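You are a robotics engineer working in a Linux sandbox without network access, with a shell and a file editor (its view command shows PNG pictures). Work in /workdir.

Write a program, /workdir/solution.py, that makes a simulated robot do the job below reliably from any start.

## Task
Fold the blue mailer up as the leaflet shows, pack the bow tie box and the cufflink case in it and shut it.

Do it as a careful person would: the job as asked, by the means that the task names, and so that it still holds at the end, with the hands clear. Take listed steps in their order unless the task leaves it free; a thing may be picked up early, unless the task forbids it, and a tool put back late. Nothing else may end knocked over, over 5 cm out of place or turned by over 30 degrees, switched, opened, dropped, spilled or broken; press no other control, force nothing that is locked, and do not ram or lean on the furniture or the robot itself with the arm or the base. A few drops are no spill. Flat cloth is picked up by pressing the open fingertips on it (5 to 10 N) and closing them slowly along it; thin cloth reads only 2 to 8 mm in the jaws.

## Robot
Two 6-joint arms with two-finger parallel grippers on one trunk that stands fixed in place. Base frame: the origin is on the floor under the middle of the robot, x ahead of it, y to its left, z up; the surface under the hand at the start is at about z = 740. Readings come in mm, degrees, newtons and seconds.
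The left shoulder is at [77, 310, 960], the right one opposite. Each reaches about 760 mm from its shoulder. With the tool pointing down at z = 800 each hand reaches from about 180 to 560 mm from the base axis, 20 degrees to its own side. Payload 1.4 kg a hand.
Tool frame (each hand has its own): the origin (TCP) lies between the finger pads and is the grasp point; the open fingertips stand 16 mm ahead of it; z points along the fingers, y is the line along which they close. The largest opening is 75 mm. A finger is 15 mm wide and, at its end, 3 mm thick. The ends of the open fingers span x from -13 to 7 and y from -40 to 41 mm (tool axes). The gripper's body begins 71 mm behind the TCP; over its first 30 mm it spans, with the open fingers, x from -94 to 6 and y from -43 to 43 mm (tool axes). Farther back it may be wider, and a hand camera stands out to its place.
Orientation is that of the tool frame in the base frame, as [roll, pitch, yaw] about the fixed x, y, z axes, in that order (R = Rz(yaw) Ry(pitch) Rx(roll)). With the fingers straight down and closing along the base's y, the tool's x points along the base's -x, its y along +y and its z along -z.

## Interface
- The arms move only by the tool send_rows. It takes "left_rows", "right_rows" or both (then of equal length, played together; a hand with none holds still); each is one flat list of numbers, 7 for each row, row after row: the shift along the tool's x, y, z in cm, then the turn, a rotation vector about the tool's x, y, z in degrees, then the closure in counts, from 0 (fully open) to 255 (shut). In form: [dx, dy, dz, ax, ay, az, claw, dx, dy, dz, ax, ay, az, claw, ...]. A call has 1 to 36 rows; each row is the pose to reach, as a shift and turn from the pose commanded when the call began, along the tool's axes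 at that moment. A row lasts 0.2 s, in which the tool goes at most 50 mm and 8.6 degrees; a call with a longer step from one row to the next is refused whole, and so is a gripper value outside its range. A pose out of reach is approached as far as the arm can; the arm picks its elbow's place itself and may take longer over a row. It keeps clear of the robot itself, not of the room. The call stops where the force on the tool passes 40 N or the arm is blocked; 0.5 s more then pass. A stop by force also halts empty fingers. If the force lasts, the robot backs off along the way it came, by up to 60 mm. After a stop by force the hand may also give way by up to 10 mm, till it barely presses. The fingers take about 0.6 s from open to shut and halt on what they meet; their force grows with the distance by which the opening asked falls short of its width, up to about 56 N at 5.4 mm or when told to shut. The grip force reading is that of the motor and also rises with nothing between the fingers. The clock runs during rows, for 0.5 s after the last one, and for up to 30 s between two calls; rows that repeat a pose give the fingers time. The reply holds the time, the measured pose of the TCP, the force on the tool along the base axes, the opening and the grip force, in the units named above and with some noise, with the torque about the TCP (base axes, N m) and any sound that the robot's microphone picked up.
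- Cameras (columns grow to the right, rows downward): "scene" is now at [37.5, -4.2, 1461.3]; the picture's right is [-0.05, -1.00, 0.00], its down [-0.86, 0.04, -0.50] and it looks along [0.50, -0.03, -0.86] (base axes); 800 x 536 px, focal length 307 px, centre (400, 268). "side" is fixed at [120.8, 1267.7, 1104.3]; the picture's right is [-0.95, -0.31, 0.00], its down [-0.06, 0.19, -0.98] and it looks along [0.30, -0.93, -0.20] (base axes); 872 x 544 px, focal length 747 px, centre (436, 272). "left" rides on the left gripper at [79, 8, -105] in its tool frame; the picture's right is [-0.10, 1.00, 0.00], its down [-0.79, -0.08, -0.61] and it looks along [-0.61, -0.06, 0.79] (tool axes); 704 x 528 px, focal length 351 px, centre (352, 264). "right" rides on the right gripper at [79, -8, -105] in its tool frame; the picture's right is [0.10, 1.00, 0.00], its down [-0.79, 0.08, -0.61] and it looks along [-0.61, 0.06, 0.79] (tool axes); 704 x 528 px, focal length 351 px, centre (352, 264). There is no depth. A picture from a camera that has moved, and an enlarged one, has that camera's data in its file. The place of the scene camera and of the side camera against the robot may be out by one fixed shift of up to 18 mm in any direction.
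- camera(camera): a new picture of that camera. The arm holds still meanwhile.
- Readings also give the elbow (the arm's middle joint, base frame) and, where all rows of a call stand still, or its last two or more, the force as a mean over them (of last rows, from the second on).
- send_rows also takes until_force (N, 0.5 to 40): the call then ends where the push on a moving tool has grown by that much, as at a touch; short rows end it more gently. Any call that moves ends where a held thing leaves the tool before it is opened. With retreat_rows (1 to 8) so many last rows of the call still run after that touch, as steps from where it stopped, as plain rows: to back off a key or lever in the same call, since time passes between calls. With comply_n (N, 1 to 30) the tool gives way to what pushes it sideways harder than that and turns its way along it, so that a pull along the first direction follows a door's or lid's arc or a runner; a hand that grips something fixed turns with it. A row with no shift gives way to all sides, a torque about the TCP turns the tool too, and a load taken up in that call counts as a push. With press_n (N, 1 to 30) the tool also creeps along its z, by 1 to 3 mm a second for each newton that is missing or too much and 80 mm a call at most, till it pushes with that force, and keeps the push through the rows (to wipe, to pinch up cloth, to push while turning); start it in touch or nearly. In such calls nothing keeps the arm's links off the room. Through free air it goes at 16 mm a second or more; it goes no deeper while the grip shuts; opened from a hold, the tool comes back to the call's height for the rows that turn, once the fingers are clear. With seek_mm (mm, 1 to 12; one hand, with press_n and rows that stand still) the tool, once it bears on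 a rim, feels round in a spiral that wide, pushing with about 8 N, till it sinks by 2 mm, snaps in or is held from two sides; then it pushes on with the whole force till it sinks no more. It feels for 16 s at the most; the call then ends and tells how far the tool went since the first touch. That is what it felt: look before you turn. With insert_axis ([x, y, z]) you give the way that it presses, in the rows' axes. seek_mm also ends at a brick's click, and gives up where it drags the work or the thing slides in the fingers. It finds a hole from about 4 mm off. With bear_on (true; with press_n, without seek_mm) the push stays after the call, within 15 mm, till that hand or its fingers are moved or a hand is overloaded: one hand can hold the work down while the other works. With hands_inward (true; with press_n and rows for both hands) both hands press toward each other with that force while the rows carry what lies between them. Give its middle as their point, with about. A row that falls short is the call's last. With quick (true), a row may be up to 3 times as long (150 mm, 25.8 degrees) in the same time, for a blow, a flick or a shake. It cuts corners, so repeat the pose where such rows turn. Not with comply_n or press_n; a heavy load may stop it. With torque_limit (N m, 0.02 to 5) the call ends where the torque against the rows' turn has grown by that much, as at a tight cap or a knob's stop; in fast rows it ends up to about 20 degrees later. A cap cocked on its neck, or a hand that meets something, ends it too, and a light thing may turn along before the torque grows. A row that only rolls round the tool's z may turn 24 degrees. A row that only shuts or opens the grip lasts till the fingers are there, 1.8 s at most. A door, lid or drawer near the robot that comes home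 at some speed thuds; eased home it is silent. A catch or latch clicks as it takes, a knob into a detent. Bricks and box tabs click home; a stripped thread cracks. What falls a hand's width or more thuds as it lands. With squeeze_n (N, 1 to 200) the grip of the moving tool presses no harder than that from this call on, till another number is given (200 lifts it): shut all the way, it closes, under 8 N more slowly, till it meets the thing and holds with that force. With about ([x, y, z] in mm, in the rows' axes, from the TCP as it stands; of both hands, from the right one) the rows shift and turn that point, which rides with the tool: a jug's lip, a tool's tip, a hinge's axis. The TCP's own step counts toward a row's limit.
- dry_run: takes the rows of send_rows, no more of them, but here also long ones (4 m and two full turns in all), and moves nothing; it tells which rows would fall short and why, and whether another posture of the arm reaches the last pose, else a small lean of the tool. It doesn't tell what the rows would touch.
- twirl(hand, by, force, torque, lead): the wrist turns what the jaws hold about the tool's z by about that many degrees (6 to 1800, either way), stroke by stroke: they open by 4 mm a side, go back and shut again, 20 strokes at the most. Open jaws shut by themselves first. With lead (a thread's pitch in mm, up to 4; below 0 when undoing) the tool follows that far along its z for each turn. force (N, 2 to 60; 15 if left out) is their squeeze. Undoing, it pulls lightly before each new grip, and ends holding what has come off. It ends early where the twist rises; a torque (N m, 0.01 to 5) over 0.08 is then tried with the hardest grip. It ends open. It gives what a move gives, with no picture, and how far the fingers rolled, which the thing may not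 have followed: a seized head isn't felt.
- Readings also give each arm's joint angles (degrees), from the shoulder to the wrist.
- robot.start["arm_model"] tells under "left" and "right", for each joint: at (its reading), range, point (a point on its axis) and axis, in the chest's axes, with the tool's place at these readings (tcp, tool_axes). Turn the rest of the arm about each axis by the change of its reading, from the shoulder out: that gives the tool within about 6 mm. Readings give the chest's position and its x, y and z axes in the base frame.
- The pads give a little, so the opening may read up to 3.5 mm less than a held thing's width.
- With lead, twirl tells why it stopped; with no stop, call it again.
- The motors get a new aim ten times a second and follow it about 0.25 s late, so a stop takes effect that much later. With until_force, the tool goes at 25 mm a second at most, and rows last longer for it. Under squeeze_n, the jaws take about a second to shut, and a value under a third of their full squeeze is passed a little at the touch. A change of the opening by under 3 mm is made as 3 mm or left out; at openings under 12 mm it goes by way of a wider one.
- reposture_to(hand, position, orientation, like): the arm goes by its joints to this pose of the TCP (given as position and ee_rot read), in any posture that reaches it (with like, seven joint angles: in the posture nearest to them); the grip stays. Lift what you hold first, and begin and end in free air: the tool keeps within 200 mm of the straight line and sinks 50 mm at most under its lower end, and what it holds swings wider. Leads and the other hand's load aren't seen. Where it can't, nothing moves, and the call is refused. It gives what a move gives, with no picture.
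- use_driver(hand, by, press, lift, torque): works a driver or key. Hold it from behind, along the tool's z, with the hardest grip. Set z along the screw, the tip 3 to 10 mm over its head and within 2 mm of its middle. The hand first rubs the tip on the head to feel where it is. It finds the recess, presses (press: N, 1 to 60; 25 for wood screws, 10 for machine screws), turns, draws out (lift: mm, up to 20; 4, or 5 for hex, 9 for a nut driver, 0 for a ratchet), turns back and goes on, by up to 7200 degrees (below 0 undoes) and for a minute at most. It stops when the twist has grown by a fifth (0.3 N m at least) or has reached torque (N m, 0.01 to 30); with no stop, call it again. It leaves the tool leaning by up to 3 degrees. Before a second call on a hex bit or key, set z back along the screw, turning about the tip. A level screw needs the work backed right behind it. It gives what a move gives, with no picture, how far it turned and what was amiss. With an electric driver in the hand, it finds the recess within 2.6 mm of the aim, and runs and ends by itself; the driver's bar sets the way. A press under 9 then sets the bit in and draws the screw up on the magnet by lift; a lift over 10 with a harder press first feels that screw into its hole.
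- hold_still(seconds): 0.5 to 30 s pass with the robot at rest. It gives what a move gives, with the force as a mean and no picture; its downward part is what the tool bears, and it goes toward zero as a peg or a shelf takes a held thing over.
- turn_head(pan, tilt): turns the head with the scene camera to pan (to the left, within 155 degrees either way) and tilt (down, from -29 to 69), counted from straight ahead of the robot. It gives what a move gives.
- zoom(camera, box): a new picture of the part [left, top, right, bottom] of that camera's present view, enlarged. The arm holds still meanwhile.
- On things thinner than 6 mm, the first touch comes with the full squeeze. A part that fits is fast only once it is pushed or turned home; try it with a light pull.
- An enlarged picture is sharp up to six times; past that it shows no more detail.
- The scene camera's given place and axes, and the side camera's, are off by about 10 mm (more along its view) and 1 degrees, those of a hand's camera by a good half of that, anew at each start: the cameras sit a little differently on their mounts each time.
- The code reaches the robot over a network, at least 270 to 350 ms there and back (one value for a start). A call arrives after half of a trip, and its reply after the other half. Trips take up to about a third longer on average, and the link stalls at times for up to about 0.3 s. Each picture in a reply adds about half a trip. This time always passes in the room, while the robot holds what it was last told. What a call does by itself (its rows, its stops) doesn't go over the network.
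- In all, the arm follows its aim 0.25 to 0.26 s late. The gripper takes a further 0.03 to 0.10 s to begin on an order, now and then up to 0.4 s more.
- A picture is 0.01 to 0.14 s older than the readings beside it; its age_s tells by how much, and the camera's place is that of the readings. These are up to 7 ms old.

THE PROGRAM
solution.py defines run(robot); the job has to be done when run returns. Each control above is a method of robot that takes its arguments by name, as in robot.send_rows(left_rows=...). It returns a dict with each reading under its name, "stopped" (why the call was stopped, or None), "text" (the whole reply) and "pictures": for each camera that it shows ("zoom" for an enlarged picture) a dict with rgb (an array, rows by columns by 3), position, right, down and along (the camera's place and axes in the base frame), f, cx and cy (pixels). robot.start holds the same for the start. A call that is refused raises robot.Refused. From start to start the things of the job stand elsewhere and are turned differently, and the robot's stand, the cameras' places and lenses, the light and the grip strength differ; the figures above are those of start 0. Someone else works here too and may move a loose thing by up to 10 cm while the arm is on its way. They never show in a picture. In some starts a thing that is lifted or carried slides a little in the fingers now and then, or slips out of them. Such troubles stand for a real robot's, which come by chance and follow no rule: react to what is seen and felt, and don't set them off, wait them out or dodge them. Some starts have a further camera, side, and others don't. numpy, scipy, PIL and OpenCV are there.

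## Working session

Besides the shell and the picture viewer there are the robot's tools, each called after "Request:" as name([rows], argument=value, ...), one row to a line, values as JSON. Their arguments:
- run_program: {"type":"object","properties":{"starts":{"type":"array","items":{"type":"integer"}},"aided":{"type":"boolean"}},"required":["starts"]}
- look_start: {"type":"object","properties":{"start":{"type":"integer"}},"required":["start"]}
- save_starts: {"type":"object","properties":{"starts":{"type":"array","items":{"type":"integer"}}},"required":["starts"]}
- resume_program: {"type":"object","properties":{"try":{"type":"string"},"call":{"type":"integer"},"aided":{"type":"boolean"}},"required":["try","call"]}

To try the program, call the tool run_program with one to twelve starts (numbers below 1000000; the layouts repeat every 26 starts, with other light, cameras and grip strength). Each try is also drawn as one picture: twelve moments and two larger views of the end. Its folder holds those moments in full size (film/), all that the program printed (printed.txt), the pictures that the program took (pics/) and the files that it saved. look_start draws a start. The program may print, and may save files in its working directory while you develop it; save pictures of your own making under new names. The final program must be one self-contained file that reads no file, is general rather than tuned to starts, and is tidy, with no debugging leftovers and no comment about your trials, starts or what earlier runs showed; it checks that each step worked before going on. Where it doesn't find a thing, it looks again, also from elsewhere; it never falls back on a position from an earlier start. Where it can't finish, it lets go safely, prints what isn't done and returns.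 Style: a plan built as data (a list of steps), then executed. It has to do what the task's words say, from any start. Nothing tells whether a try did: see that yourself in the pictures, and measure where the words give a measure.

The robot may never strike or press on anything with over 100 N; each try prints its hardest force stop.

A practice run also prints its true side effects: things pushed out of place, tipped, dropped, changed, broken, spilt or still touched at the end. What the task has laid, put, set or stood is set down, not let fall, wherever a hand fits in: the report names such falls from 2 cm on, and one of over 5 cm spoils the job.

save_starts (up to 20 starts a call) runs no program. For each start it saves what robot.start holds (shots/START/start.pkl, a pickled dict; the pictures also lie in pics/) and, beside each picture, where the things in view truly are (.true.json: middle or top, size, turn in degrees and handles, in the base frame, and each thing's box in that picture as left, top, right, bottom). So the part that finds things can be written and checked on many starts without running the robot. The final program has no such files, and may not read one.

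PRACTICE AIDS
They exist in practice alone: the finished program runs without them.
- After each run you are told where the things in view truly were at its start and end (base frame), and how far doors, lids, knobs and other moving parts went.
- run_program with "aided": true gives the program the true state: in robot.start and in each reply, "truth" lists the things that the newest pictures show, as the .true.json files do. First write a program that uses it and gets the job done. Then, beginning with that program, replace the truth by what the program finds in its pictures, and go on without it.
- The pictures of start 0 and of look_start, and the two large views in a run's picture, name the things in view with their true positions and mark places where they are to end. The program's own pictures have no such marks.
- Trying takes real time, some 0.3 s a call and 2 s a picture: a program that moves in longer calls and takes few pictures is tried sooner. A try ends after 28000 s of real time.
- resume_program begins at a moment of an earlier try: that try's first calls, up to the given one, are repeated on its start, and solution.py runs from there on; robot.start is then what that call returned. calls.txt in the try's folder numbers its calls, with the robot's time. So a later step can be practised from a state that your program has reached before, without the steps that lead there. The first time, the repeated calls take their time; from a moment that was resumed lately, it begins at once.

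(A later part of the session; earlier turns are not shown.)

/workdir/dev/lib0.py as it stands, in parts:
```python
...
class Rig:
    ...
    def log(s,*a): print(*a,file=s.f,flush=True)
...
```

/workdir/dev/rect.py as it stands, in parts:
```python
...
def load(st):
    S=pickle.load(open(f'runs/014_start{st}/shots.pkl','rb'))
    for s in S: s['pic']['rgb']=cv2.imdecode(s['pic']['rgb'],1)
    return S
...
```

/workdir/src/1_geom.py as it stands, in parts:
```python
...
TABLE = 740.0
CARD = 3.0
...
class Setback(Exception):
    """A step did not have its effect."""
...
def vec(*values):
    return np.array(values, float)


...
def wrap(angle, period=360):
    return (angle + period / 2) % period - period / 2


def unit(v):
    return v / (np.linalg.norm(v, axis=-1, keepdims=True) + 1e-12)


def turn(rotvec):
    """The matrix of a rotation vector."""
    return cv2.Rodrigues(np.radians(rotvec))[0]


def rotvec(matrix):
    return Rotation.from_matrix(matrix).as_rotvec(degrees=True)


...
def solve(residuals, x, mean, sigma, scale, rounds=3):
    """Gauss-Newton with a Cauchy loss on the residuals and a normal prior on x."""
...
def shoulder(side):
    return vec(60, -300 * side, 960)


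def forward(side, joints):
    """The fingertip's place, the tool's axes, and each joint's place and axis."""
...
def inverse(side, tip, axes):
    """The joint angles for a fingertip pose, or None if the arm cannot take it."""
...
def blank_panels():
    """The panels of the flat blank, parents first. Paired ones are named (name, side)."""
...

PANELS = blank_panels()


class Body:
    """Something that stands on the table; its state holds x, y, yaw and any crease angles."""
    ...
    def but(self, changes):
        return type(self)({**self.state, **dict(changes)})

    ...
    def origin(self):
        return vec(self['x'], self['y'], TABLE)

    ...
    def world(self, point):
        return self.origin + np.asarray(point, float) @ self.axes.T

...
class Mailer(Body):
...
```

View /workdir/view/a.png

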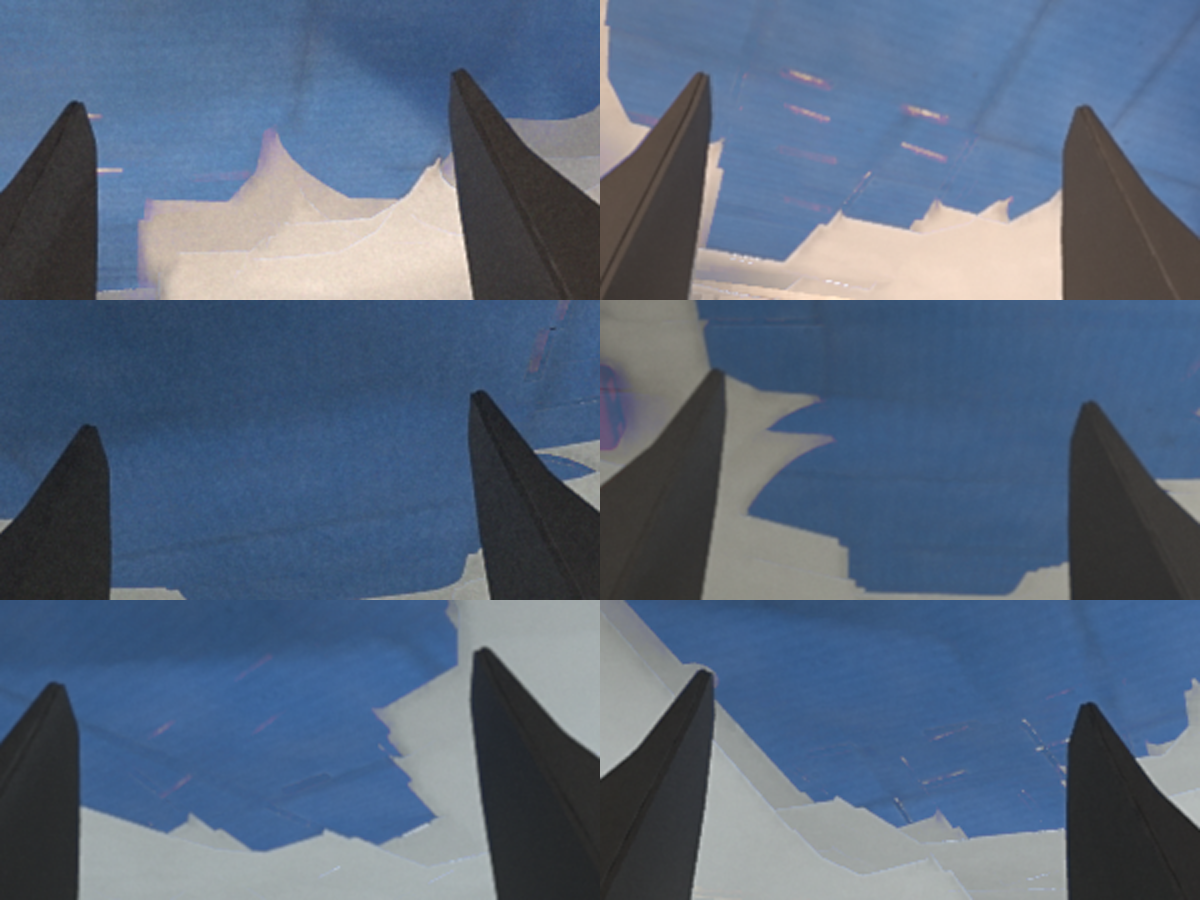

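```bash
cd /workdir && cat > src/2_vision.py <<'E'


# ---------------------------------------------------------------- pictures

Camera = namedtuple('Camera', 'place axes')
Edges = namedtuple('Edges', 'points tangents outward')


def camera_of(picture):
    axes = np.column_stack([picture[key] for key in ('right', 'down', 'along')])
    return Camera(np.array(picture['position'], float), Rotation.from_matrix(axes).as_matrix())


def nudged(camera, change, pivot=None):
    """The camera shifted by change[:3] and turned by change[3:] about the pivot."""
    pivot = camera.place if pivot is None else pivot
    spin = turn(change[3:])
    return Camera(pivot + spin @ (camera.place - pivot) + change[:3], spin @ camera.axes)


class View:
    """A picture with the camera that took it, and its colour maps."""

    def __init__(self, picture, camera=None):
        self.rgb = np.asarray(picture['rgb'])
        self.camera = camera or camera_of(picture)
        self.focal = picture['f']
        self.centre = vec(picture['cx'], picture['cy']) - 0.5
        self.size = np.array(self.rgb.shape[1::-1])
        red, green, blue = cv2.split(cv2.GaussianBlur(self.rgb.astype(np.float32), (0, 0), 0.8))
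        total = red + green + blue + 30
        self.blue, self.red = (blue - red) / total, (red - green) / total
        self.light = np.log(total)

    def project(self, points, camera=None):
        camera = camera or self.camera
        local = (points - camera.place) @ camera.axes
        return self.centre + self.focal * local[..., :2] / np.maximum(local[..., 2:], 1)

    def shows(self, pixels):
        return np.all((pixels > 3) & (pixels < self.size - 4), axis=-1)

    @staticmethod
    def sample(image, pixels, mode='nearest'):
        return map_coordinates(image, [pixels[..., 1], pixels[..., 0]], order=1, mode=mode)

    def from_above(self, image, xs, ys, height):
        """One of the maps, resampled on a level grid: rows along x, columns along y."""
        x, y = np.meshgrid(xs, ys, indexing='ij')
        grid = np.stack([x, y, np.full_like(x, TABLE + height)], -1)
        return self.sample(image, self.project(grid), 'constant').astype(np.float32)

    def normals(self, edges, camera=None):
        """Where edge points fall in the picture, and their outward normals there."""
        pixels = self.project(edges.points, camera)
        tangents = unit(self.project(edges.points + edges.tangents, camera) - pixels)
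        normals = tangents[:, ::-1] * vec(1, -1)
        outward = self.project(edges.points + edges.outward, camera) - pixels
        return pixels, normals * np.where(np.sum(normals * outward, 1) < 0, -1, 1)[:, None]

    def match(self, edges, reach, contrast, camera=None):
        """Searches across each edge point for the picture's edge.

        Returns the pixels found, the normals, and which points have found one.
        """
        pixels, normals = self.normals(edges, camera)
        steps = np.arange(-reach - 1, reach + 1.1, 0.5)
        line = pixels[:, None] + steps[:, None] * normals[:, None]

        def drop(image):
            values = self.sample(image, line)
            return values[:, :-4] - values[:, 4:]

        strength, steps = contrast(self, drop), steps[2:-2]
        best = np.argmax(strength * np.exp(-0.7 * (steps / reach) ** 2), 1)
        best = np.clip(best, 1, len(steps) - 2)
        before, peak, after = (strength[np.arange(len(best)), best + k] for k in (-1, 0, 1))
        fine = 0.25 * (before - after) / np.minimum(before - 2 * peak + after, -1e-6)
        found = pixels + (steps[best] + np.clip(fine, -0.5, 0.5))[:, None] * normals
        return found, normals, (peak > 1) & self.shows(pixels)


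def blue_ends(view, drop):
    """Edge contrast (1 is just enough) where blue card gives way to something else."""
    return drop(view.blue) / 0.05


def outline_points(outline, spacing):
    """Points round a counter-clockwise outline, with their tangents and outward normals."""
    rows = []
    for a, b in zip(outline, np.roll(outline, -1, 0)):
        count, (du, dv) = int(np.linalg.norm(b - a) / spacing), unit(b - a)
        rows += [(*(a + (b - a) * (k + 0.5) / count), 0, du, dv, 0, dv, -du, 0)
                 for k in range(count)]
    return Edges(*np.split(np.array(rows), 3, axis=1))


def within(outline, points, margin=0.0):
    """Which points lie in a convex, counter-clockwise outline."""
    inward = unit(np.roll(outline, -1, 0) - outline)[:, ::-1] * vec(-1, 1)
    return np.all(points[:, :2] @ inward.T - np.sum(outline * inward, 1) > -margin, axis=1)


def blank_outline():
    """The rim of the flat blank's upper face."""
    parts = [outline_points(panel.outline, 4) for panel in PANELS.values()]
    points, tangents, outward = (np.vstack(column) for column in zip(*parts))
    free = np.linalg.norm(points - vec(0, -126, 0), axis=1) > 14
    for panel in PANELS.values():
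        free &= ~within(panel.outline, points + 6 * outward, 1)
    return Edges(points[free] + CARD * Z, tangents[free], outward[free])


BLANK = blank_outline()


def placed(edges, body):
    return Edges(body.world(edges.points), edges.tangents @ body.axes.T,
                 edges.outward @ body.axes.T)


def find_table_edge(view):
    """The x of the table's wooden near edge; a hidden edge lies under the robot."""
    xs, ys = np.arange(190., 400, 2), np.arange(-450., 450, 5)
    wood = (view.from_above(view.blue, xs, ys, 0) < -0.09) & \
           (view.from_above(view.red, xs, ys, 0) > 0.04)
    rows = xs[wood.mean(1) > 0.3]
    return rows.max() if len(rows) else 150.0


def search_blank(view):
    """The flat blank's rough place, by matching its shape at every turn."""
    cell = 5.0
    xs, ys = np.arange(-100, 1050, cell), np.arange(-720, 720, cell)
    blue = (view.from_above(view.blue, xs, ys, CARD) > 0.1).astype(np.float32)
    half, best = 64, (0.0, None)
    for yaw in range(-180, 180, 3):
        shape = np.zeros((2 * half + 1, 2 * half + 1), np.float32)
        for panel in PANELS.values():
            corners = (panel.outline @ turn(yaw * Z)[:2, :2].T)[:, ::-1] / cell + half
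            cv2.fillConvexPoly(shape, np.round(corners).astype(np.int32), 1)
        rim = cv2.dilate(shape, np.ones((7, 7))) - shape
        score = cv2.matchTemplate(blue, (shape - rim) / shape.sum(), cv2.TM_CCORR)
        _, top, _, (column, row) = cv2.minMaxLoc(score)
        if top > best[0]:
            best = top, Mailer({'x': xs[row + half], 'y': ys[column + half], 'yaw': yaw})
    if best[0] < 0.6:
        raise Setback('the flat mailer is not in view')
    return best[1]


def fit_blank(view, mailer, reaches=(20, 10, 5, 3)):
    """The flat blank's exact place."""
    keys = ('x', 'y', 'yaw')
    x = start = vec(*(mailer[key] for key in keys))
    for reach in reaches:
        found, normals, ok = view.match(placed(BLANK, mailer), reach, blue_ends)

        def residuals(values):
            points = mailer.but(zip(keys, values)).world(BLANK.points[ok])
            return np.sum((view.project(points) - found[ok]) * normals[ok], 1)

        x = solve(residuals, x, start, vec(30, 30, 10), max(reach / 4, 0.8))
        mailer = mailer.but(zip(keys, x))
    return mailer


Sighting = namedtuple('Sighting', 'view points found normals')


def sight_blank(view, mailer, camera, pivot, reaches):
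    """Pairs the blank's rim with its pixels in a view whose camera is only roughly known."""
    edges, change = placed(BLANK, mailer), np.zeros(6)
    for reach in reaches:
        found, normals, ok = view.match(edges, reach, blue_ends, nudged(camera, change, pivot))

        def residuals(values):
            pixels = view.project(edges.points, nudged(camera, values, pivot))
            return np.sum((pixels - found) * normals, 1)[ok]

        change = solve(residuals, change, 0, vec(15, 15, 15, 4, 4, 4), max(reach / 4, 0.7), 4)
    ok[ok] = np.abs(residuals(change)) < 1.2
    return Sighting(view, BLANK.points[ok], found[ok], normals[ok])


def find_fingertips(views, expected):
    """The pixels of the open fingers' apexes, dark against the brightest background seen."""
    backdrop = np.max([view.rgb[..., 2] for view in views], 0).astype(np.float32)
    backdrop = cv2.GaussianBlur(backdrop, (0, 0), 0.8)
    apexes = []
    for column, row in np.round(expected).astype(int):
        left, top = column - 45, row - 40
        patch = cv2.resize(backdrop[top:top + 90, left:left + 90], None, fx=4, fy=4)
        level = (np.percentile(patch[240:], 10) + np.percentile(patch[:60], 10)) / 2
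        _, labels, stats, _ = cv2.connectedComponentsWithStats((patch < level).astype(np.uint8))
        rows, columns = np.nonzero(labels == 1 + np.argmax(stats[1:, cv2.CC_STAT_AREA]))
        apex = vec(columns[rows < rows.min() + 10].mean(), rows.min())
        apexes.append((apex + 0.5) / 4 - 0.5 + (left, top))
    return np.array(apexes)


# ---------------------------------------------------------------- calibration

FINGER_APEXES = np.array([[3.5, -38.5, 0], [3.5, 38.5, 0]])


class Kinematics:
    """One arm with its errors: joint zeros, the base's place and the hand camera's mount."""

    SPREAD = vec(0.7, 0.7, 0.7, 3, 2, 4, 6, 6, 4, 0.4, 0.4, 0.4, 4, 4, 4, 0.6, 0.6, 0.6)

    def __init__(self, side, errors=np.zeros(18)):
        self.side = side
        self.zeros, self.shift, self.tilt = errors[:6], errors[6:9], turn(errors[9:12])
        self.mount_error = errors[12:]

    def pose(self, joints):
        tip, axes, _ = forward(self.side, joints + self.zeros)
        base = shoulder(self.side)
        return base + self.shift + self.tilt @ (tip - base), self.tilt @ axes

    def joints(self, tip, axes):
        base = shoulder(self.side)
        joints = inverse(self.side, base + (tip - base - self.shift) @ self.tilt,
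                         self.tilt.T @ axes)
        return None if joints is None else joints - self.zeros

    def camera(self, joints, mount):
        tip, axes = self.pose(joints)
        mount = nudged(mount, self.mount_error)
        return Camera(tip + axes @ mount.place, axes @ mount.axes)


Snapshot = namedtuple('Snapshot', 'view joints mount')


def calibrate_arm(side, snapshots, mailer):
    """An arm's errors from its hand camera's pictures of the flat blank and the open fingers."""
    first = snapshots[0]
    apexes = find_fingertips([shot.view for shot in snapshots],
                             first.view.project(FINGER_APEXES, first.mount))
    errors = np.zeros(18)
    for reaches in ((40, 30, 20, 14, 8, 5, 4), (30, 15, 8, 4), (8, 4, 3)):
        arm = Kinematics(side, errors)
        sightings = [sight_blank(shot.view, mailer, arm.camera(shot.joints, shot.mount),
                                 arm.pose(shot.joints)[0], reaches) for shot in snapshots]

        def misses(values):
            arm = Kinematics(side, values)
            return [np.sum((seen.view.project(mailer.world(seen.points),
                                              arm.camera(shot.joints, shot.mount))
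                            - seen.found) * seen.normals, 1)
                    for shot, seen in zip(snapshots, sightings)]

        def residuals(values):
            fingers = first.view.project(FINGER_APEXES, nudged(first.mount, values[12:])) - apexes
            return np.concatenate(misses(values) + [fingers.ravel()] * 150)

        for scale in (40, 15, 6):
            errors = solve(residuals, errors, 0, Kinematics.SPREAD, scale)
    good = sum(len(miss) > 50 and np.median(np.abs(miss)) < 2.5 for miss in misses(errors))
    if good < 4:
        raise Setback('the hand camera pictures do not agree with each other')
    return Kinematics(side, errors)
E
cat > /tmp/a.py <<'E'
import pickle,time,json,glob
exec(open('src/1_geom.py').read()+open('src/2_vision.py').read())
np.set_printoptions(precision=1,suppress=True,linewidth=200)
for st in (1,22,4):
    S=pickle.load(open(f'runs/014_start{st}/shots.pkl','rb'))
    for s in S: s['pic']['rgb']=cv2.imdecode(s['pic']['rgb'],1)
    t=time.time(); v=View(S[0]['pic']); m=search_blank(v); z=View(S[1]['pic']); m=fit_blank(z,m)
    print(st,find_table_edge(v),m.state,time.time()-t)
    for h,sd in(('left',-1),('right',1)):
        sn=[]
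        for s in S:
            if s['cam']==h:
                q=np.delete(s['last'][h+'_joint angles'],2); tip,R,_=forward(sd,q); v=View(s['pic'])
                sn.append(Snapshot(v,q,Camera(R.T@(v.camera.place-tip),R.T@v.camera.axes)))
        op=[x for x,s in zip(sn,[s for s in S if s['cam']==h]) if s['tag'][0]%2==0]
        ff=find_fingertips; ap=ff([x.view for x in op],op[0].view.project(FINGER_APEXES,op[0].mount))
        find_fingertips=lambda *a:ap
        t=time.time(); k=calibrate_arm(sd,sn,m); find_fingertips=ff
        print(h,ap.ravel(),k.zeros,k.shift,rotvec(k.tilt),k.mount_error,round(time.time()-t,1))
E
python3 /tmp/a.py
```

```text
1 204.0 {'x': np.float64(426.83278808715664), 'y': np.float64(-123.95673797781298), 'yaw': np.float64(-11.754623238949389)} 0.3143904209136963
left [247.3 230.4 439.9 214.1] [-0.4 -0.6 -0.4  3.6  1.4 -1.7] [17.6 -0.2 -4.3] [0.7 0.3 0.1] [-2.5  3.7 -2.1  0.2 -0.2  0.2] 1.1
right [259.9 215.9 451.7 232.6] [-0.9  0.3  0.6  1.3 -1.  -4.9] [15.4 10.3 -0.7] [-0.2 -0.5 -0.3] [-0.6 -3.3 -2.7 -0.4 -0.5 -0.2] 1.1
22 246.0 {'x': np.float64(422.3111474995658), 'y': np.float64(-47.02288992004136), 'yaw': np.float64(-90.87992528731904)} 0.27997517585754395
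left [253.6 241.9 449.4 224.9] [ 0.5 -0.9  1.5  1.7 -0.3 -2.8] [ 5.6  8.8 -2.3] [ 0.8 -0.4 -0.2] [-0.9  1.8  2.8  0.6  0.3  0.3] 0.9
right [267.5 213.9 454.7 230.6] [-1.2 -0.9  1.   0.9 -0.2  4.3] [-12.6  12.1  -5.8] [-0.6 -0.7 -0.4] [-0.3 -5.2 -5.6 -0.3 -0.  -0.3] 1.0
4 298.0 {'x': np.float64(446.5885234297786), 'y': np.float64(12.819504100185), 'yaw': np.float64(37.71184095176941)} 0.25394415855407715
left [236.8 221.4 451.7 203.6] [-1.  -1.1  0.6  0.6 -1.1  1.9] [-1.4  8.3 -5.1] [ 0.5 -0.2  0.3] [-12.2   1.9   8.6   0.2  -0.4  -0.3] 1.1
right [261.1 214.6 454.1 231.1] [-0.3 -0.3 -0.6 -0.9  0.4 -5.7] [-11.3  17.1  -3.4] [-0.8 -0.4 -0.1] [-1.7 -5.1 -1.6 -0.7 -0.5 -0.5] 1.1
```

```bash
cd /workdir && python3 - <<'E'
import re
s=open('src/2_vision.py').read()
s=s.replace("""    ok[ok] = np.abs(residuals(change)) < 1.2
    return Sighting(view, BLANK.points[ok], found[ok], normals[ok])""","""    ok[ok] = np.abs(residuals(change)) < 1.2
    return Sighting(view, nudged(camera, change, pivot), BLANK.points[ok], found[ok], normals[ok])""")
s=s.replace("'view points found normals'","'view camera points found normals'")
s=s.replace("SPREAD = vec(0.7, 0.7, 0.7, 3, 2, 4, 6, 6, 4, 0.4, 0.4, 0.4, 4, 4, 4, 0.6, 0.6, 0.6)","SPREAD = vec(1.5, 0.7, 0.7, 3, 2, 4, 15, 15, 4, 0.4, 0.4, 0.4, 6, 5, 6, 0.6, 0.6, 0.6)")
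open('src/2_vision.py','w').write(s)
E
cat > /tmp/a.py <<'E'
import pickle,time,json,glob
exec(open('src/1_geom.py').read()+open('src/2_vision.py').read())
np.set_printoptions(precision=1,suppress=True,linewidth=200)
T=[]
for st in (1,22,4):
    S=pickle.load(open(f'runs/014_start{st}/shots.pkl','rb'))
    for s in S: s['pic']['rgb']=cv2.imdecode(s['pic']['rgb'],1)
    t=time.time(); v=View(S[0]['pic']); m=search_blank(v); z=View(S[1]['pic']); m=fit_blank(z,m)
    cam=sight_blank(z,m,z.camera,m.origin,(6,4,3,3)).camera
    for h,sd in(('left',-1),('right',1)):
        sn=[]
        for s in S:
            if s['cam']==h:
                q=np.delete(s['last'][h+'_joint angles'],2); tip,R,_=forward(sd,q); v=View(s['pic'])
                sn.append(Snapshot(v,q,Camera(R.T@(v.camera.place-tip),R.T@v.camera.axes)))
        op=[x for x,s in zip(sn,[s for s in S if s['cam']==h]) if s['tag'][0]%2==0]
        ff=find_fingertips; ap=ff([x.view for x in op],op[0].view.project(FINGER_APEXES,op[0].mount))
        find_fingertips=lambda *a:ap
        k=calibrate_arm(sd,sn,m); find_fingertips=ff
        for s in S:
            if s['cam']=='zoom' and s['tag'][0]==h:
                tip,R=k.pose(np.delete(s['last'][h+'_joint angles'],2)); v=View(s['pic'],cam)
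                P=v.project(tip+np.array([[0,0,0],[4,0,0],[-4,0,0],[0,0,-10]])@R.T); c=P[0].round().astype(int)
                im=cv2.resize((255*(v.rgb[c[1]-40:c[1]+25,c[0]-32:c[0]+33,::-1]/255)**.55).astype(np.uint8),None,fx=4,fy=4,interpolation=cv2.INTER_CUBIC)
                for p,col in zip(P,[(0,0,255),(0,255,0),(255,255,0),(0,255,255)]): cv2.circle(im,tuple(((p-c+(32,40)+.5)*4).astype(int)),2,col,-1)
                T.append(im)
cv2.imwrite('view/a.png',np.vstack([np.hstack(T[i:i+4]) for i in(0,4,8)]))
E
python3 /tmp/a.py
```

```text
(no output)
```

View /workdir/view/a.png

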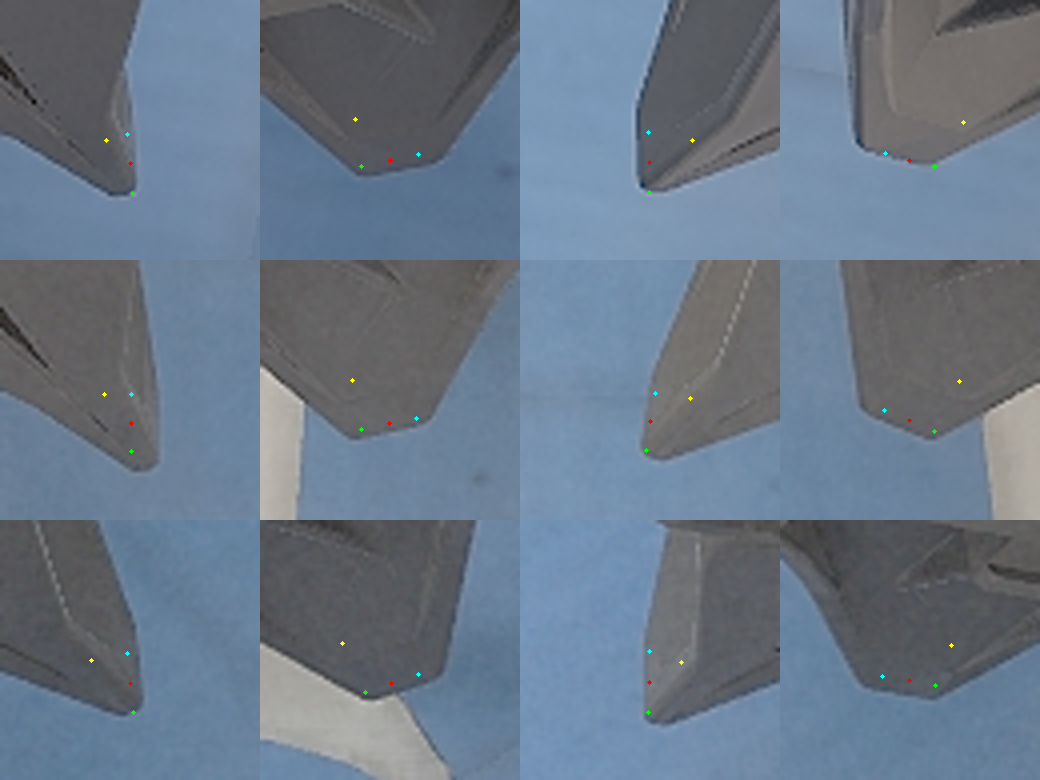

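```bash
cd /workdir && python3 - <<'E'
s=open('src/2_vision.py').read()
s=s.replace("[[3.5, -38.5, 0], [3.5, 38.5, 0]]","[[5, -38.5, 0], [5, 38.5, 0]]")
s=s.replace('''def fit_blank(view, mailer, reaches=(20, 10, 5, 3)):
    """The flat blank's exact place."""
    keys = ('x', 'y', 'yaw')
    x = start = vec(*(mailer[key] for key in keys))
    for reach in reaches:
        found, normals, ok = view.match(placed(BLANK, mailer), reach, blue_ends)

        def residuals(values):
            points = mailer.but(zip(keys, values)).world(BLANK.points[ok])
            return np.sum((view.project(points) - found[ok]) * normals[ok], 1)

        x = solve(residuals, x, start, vec(30, 30, 10), max(reach / 4, 0.8))
        mailer = mailer.but(zip(keys, x))
    return mailer
''','''def fit_rigid(view, body, edges, contrast, reaches):
    """A rigid thing's exact place, and the share of its edges that the picture bears out."""
    x = start = vec(*(body[key] for key in PLACE))
    for reach in reaches:
        found, normals, ok = view.match(placed(edges, body), reach, contrast)

        def residuals(values):
            points = body.but(zip(PLACE, values)).world(edges.points[ok])
            return np.sum((view.project(points) - found[ok]) * normals[ok], 1)

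        x = solve(residuals, x, start, vec(30, 30, 15), max(reach / 4, 0.8))
        body = body.but(zip(PLACE, x))
    return body, np.sum(np.abs(residuals(x)) < reaches[-1] / 2) / len(ok)


def red_ends(view, drop):
    return drop(view.red) / 0.05


def cream_ends(view, drop):
    return drop(view.light) / 0.08 - drop(view.blue) / 0.04


Item = namedtuple('Item', 'name size contrast red_area')
BOW_TIE = Item('bow tie box', vec(110, 50, 19), cream_ends, (120, 1500))
CUFFLINKS = Item('cufflink case', vec(66, 46, 22), red_ends, (1500, 7000))
ITEMS = (BOW_TIE, CUFFLINKS)


def red_patches(view, item, near_edge):
    """The middles of the red patches on the table that could belong to the item."""
    cell = 2.0
    xs, ys = np.arange(near_edge - 10, near_edge + 540, cell), np.arange(-680, 680, cell)
    red, blue = (view.from_above(image, xs, ys, item.size[2]) for image in (view.red, view.blue))
    mask = ((red > 0.09) & (red > -0.65 * blue)).astype(np.uint8)
    mask = cv2.morphologyEx(mask, cv2.MORPH_CLOSE, np.ones((5, 5)))
    _, _, stats, middles = cv2.connectedComponentsWithStats(mask)
    return [vec(xs[0] + cell * row, ys[0] + cell * column, TABLE + item.size[2])
            for area, (column, row) in zip(stats[1:, cv2.CC_STAT_AREA] * cell ** 2, middles[1:])
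            if item.red_area[0] < area < item.red_area[1]]


def fit_item(view, item, near, base=0.0):
    """The item's place near a point, and how well the picture bears it out."""
    corners = np.array([[1, -1], [1, 1], [-1, 1], [-1, -1]]) * item.size[:2] / 2
    points, tangents, outward = outline_points(corners, 3)
    straight = np.linalg.norm(points[:, None, :2] - corners, axis=2).min(1) > 6
    per_mm = view.focal / np.linalg.norm(near - view.camera.place)
    fits = []
    for yaw in range(0, 180, 15):
        body = Body({'x': near[0], 'y': near[1], 'yaw': yaw})
        facing = outward @ body.local(view.camera.place) > 0
        heights = np.where(facing & (item is CUFFLINKS), 3, item.size[2] - 1) + base
        edges = Edges(*(a[straight] for a in (points + heights[:, None] * Z, tangents, outward)))
        fits.append(fit_rigid(view, body, edges, item.contrast, per_mm * vec(14, 8, 4, 3)))
    return max(fits, key=lambda fit: fit[1])
''')
open('src/2_vision.py','w').write(s)
s=open('src/1_geom.py').read()
s=s.replace("PANELS = blank_panels()\n","PANELS = blank_panels()\nPLACE = ('x', 'y', 'yaw')\n")
open('src/1_geom.py','w').write(s)
E
cat > /tmp/a.py <<'E'
import pickle,time,json,glob
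exec(open('src/1_geom.py').read()+open('src/2_vision.py').read())
np.set_printoptions(precision=0,suppress=True,linewidth=200)
for st in range(40):
    S=pickle.load(open(f'shots/{st}/start.pkl','rb')); v=View(S['pictures']['scene'])
    t=json.load(open(glob.glob(f'shots/{st}/pics/*scene*true*')[0])); t={x['name']:x for x in (t if isinstance(t,list) else t['things'])}
    e=find_table_edge(v); out=f'{st} edge {e:.0f}'
    try:
        m=search_blank(v); m,sc=fit_rigid(v,m,BLANK,blue_ends,(8,5,3)); T=t['blue mailer']; out+=f" M {m.origin[:2]-T['centre'][:2]} {wrap(m['yaw']-T['yaw']):.0f} {sc:.2f}"
    except Setback: out+=' M none'
    for it in ITEMS:
        f=sorted([fit_item(v,it,p) for p in red_patches(v,it,e)],key=lambda f:-f[1]); T=t.get(it.name)
        out+=f' | {it.name[:3]} '+(f"{f[0][0].origin[:2]-T['centre'][:2]} {wrap(f[0][0]['yaw']-T['yaw'],180):.0f} {[round(float(x[1]),2) for x in f]}" if f and T else f'{len(f)} {bool(T)}')
    print(out)
E
python3 /tmp/a.py
```

```text
0 edge 292 M [-3. -6.] 0 0.88 | bow [-2.  8.] -0 [0.65, 0.26, 0.23] | cuf 0 True
1 edge 210 M [14.  7.] 0 0.61 | bow [21. 19.] -0 [0.58] | cuf [11.  0.] 10 [0.69]
2 edge 328 M [33. 17.] -1 0.62 | bow [38. 27.] 1 [0.47] | cuf [26. 10.] -3 [0.47]
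3 edge 306 M [10.  6.] -1 0.79 | bow [21. 14.] -2 [0.72, 0.69] | cuf [ 3. -2.] 5 [0.78]
4 edge 298 M [-1. 12.] -0 0.97 | bow [ 4. 19.] -0 [0.83] | cuf [-15.  12.] 90 [0.43]
5 edge 224 M [23. 15.] -0 0.88 | bow [26. 13.] -1 [1.0] | cuf [19. 22.] 5 [0.41]
6 edge 272 M [24. -5.] -0 0.72 | bow [24. -3.] -0 [0.98] | cuf [22. -6.] 12 [0.48]
7 edge 200 M [-5.  0.] -2 0.61 | bow [ 1. -4.] -1 [1.0] | cuf [-12.   6.] -2 [0.64]
8 edge 310 M [ 13. -13.] -0 0.53 | bow [15. -8.] -1 [1.0] | cuf [ 15. -19.] -0 [0.72]
9 edge 190 M [-2. 18.] 1 0.39 | bow 0 True | cuf [-7. 13.] 7 [0.86]
10 edge 336 M [-12. -24.] -0 0.73 | bow [ -6. -33.] 13 [0.38] | cuf [-18. -20.] 89 [0.41]
11 edge 150 M [21. -0.] -0 0.62 | bow [20.  0.] -1 [0.57] | cuf [ 17. -10.] -4 [0.93]
12 edge 150 M [12. 12.] -1 0.64 | bow [19. 22.] -0 [0.64] | cuf [-2. 16.] 89 [0.41]
13 edge 254 M [5. 5.] -0 0.84 | bow [6. 7.] 1 [0.9] | cuf [9. 3.] -3 [0.59]
14 edge 150 M [11.  6.] 1 0.48 | bow [10. 11.] 1 [0.84] | cuf [15. -7.] 1 [0.59]
15 edge 312 M [13. -3.] -0 0.81 | bow [15.  4.] 1 [0.7] | cuf [15. -4.] 24 [0.4]
16 edge 208 M [14. 27.] 0 0.56 | bow [23. 37.] 0 [0.77] | cuf [15. 16.] 2 [0.53]
17 edge 150 M [-19.  -0.] -0 0.89 | bow [-15.  -4.] -1 [1.0] | cuf [-36.   3.] 89 [0.41]
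18 edge 150 M [ 4. -4.] -1 0.76 | bow [13. -0.] -0 [0.61] | cuf [-2. -8.] 3 [0.9]
19 edge 328 M [32. 13.] 1 0.49 | bow 0 True | cuf [34.  4.] -0 [0.48]
20 edge 192 M [-4. 17.] -0 0.84 | bow [-4. 28.] -0 [0.86] | cuf [-3. 10.] 3 [0.67]
21 edge 202 M [  5. -20.] -1 0.53 | bow [ 12. -12.] -1 [0.9] | cuf [ -2. -27.] 3 [0.66]
22 edge 252 M [-3.  8.] -2 0.96 | bow [5. 4.] -2 [1.0] | cuf [-10.   7.] -14 [0.43]
23 edge 250 M [ 0. 11.] 0 0.88 | bow 0 True | cuf [-12.  14.] -90 [0.4]
24 edge 150 M [10. -5.] -1 0.70 | bow [15. -6.] -0 [0.97] | cuf [ 9. -3.] -3 [0.5]
25 edge 234 M [-13.  16.] 1 0.70 | bow [-11.  25.] 5 [0.52, 0.44] | cuf [-12.  13.] 5 [0.5]
26 edge 302 M [  3. -15.] -0 0.38 | bow [ 8. -1.] -0 [0.8, 0.43] | cuf 0 True
27 edge 200 M [ 3. -6.] 0 0.57 | bow [7. 3.] 0 [0.86] | cuf [  5. -17.] 15 [0.52]
28 edge 286 M [-18.  -2.] 1 0.64 | bow [-21.  -3.] -0 [1.0] | cuf [-15. -11.] -8 [0.57]
29 edge 290 M [-13.  28.] 1 0.91 | bow [-10.  35.] -0 [0.85] | cuf [-16.  41.] -89 [0.41]
30 edge 310 M [12.  9.] -1 0.96 | bow [21. 10.] -1 [0.93] | cuf [ 9. 12.] -2 [0.48]
31 edge 150 M [-11.   3.] 0 0.53 | bow [-5. 10.] -0 [0.85] | cuf [-12.  -8.] -2 [0.95]
32 edge 250 M [1. 8.] -0 0.79 | bow [ 2. 11.] -0 [0.97] | cuf [-11.  14.] 87 [0.43]
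33 edge 218 M [20. -8.] 1 0.37 | bow [7. 3.] 2 [0.78] | cuf [ 30. -19.] -1 [0.79]
34 edge 314 M [20.  5.] 1 0.26 | bow [15. 21.] 2 [0.72] | cuf [20. -5.] 1 [0.93]
35 edge 212 M [ 16. -10.] -0 0.58 | bow [21. -5.] -0 [0.6] | cuf [ 14. -17.] 4 [0.95]
36 edge 332 M [-18. -11.] 0 0.78 | bow [-15. -12.] -1 [0.66] | cuf [-24.  -1.] 89 [0.38]
37 edge 150 M [ 0. 22.] 1 0.55 | bow 0 True | cuf [ 4. 11.] 12 [0.57]
38 edge 150 M [ 4. -6.] 0 0.43 | bow [2. 2.] 1 [1.0] | cuf [  9. -17.] -1 [0.78]
39 edge 264 M [19. 32.] -0 0.39 | bow [22. 44.] -7 [0.42] | cuf [28. 20.] -3 [0.66]
```

```bash
cd /workdir && cat > /tmp/a.py <<'E'
import pickle,time,json,glob
exec(open('src/1_geom.py').read()+open('src/2_vision.py').read())
np.set_printoptions(precision=1,suppress=True,linewidth=200)
T=[]
for st in (22,4):
    S=pickle.load(open(f'runs/014_start{st}/shots.pkl','rb'))
    for s in S[:2]: s['pic']['rgb']=cv2.imdecode(s['pic']['rgb'],1)
    v=View(S[1]['pic'])
    for it in ITEMS:
        for p in red_patches(v,it,250):
            b,sc=fit_item(v,it,p); print(it.name,b.state,sc)
            c=v.project(p).round().astype(int); pad=lambda a:cv2.copyMakeBorder(a,60,60,60,60,0)[c[1]+10:c[1]+110,c[0]+10:c[0]+110]
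            for a in (v.rgb[...,::-1],cv2.cvtColor(np.clip(128+v.red*400,0,255).astype(np.uint8),8)):
                im=cv2.resize(pad(a),None,fx=4,fy=4,interpolation=cv2.INTER_CUBIC)
                for z in (0,it.size[2]):
                    P=v.project(b.world(np.array([[1,-1,0],[1,1,0],[-1,1,0],[-1,-1,0]])*it.size/2+z*Z))
                    cv2.polylines(im,[((P-c+50.5)*4).astype(np.int32)],True,(0,255,0),1)
                T.append(im)
cv2.imwrite('view/a.png',np.vstack([np.hstack(T[i:i+4]) for i in(0,4)]))
E
python3 /tmp/a.py
```

```text
bow tie box {'x': np.float64(620.4829973577098), 'y': np.float64(230.23143456056712), 'yaw': np.float64(64.20645391269615)} 1.0
cufflink case {'x': np.float64(533.9420145256142), 'y': np.float64(-262.5680406544411), 'yaw': np.float64(-3.981446482262176)} 0.5
bow tie box {'x': np.float64(537.4322621275959), 'y': np.float64(467.63901931314973), 'yaw': np.float64(55.747156580476805)} 0.7840909090909091
cufflink case {'x': np.float64(504.98940336391576), 'y': np.float64(-286.1384527467319), 'yaw': np.float64(113.1245067204466)} 0.8620689655172413
```

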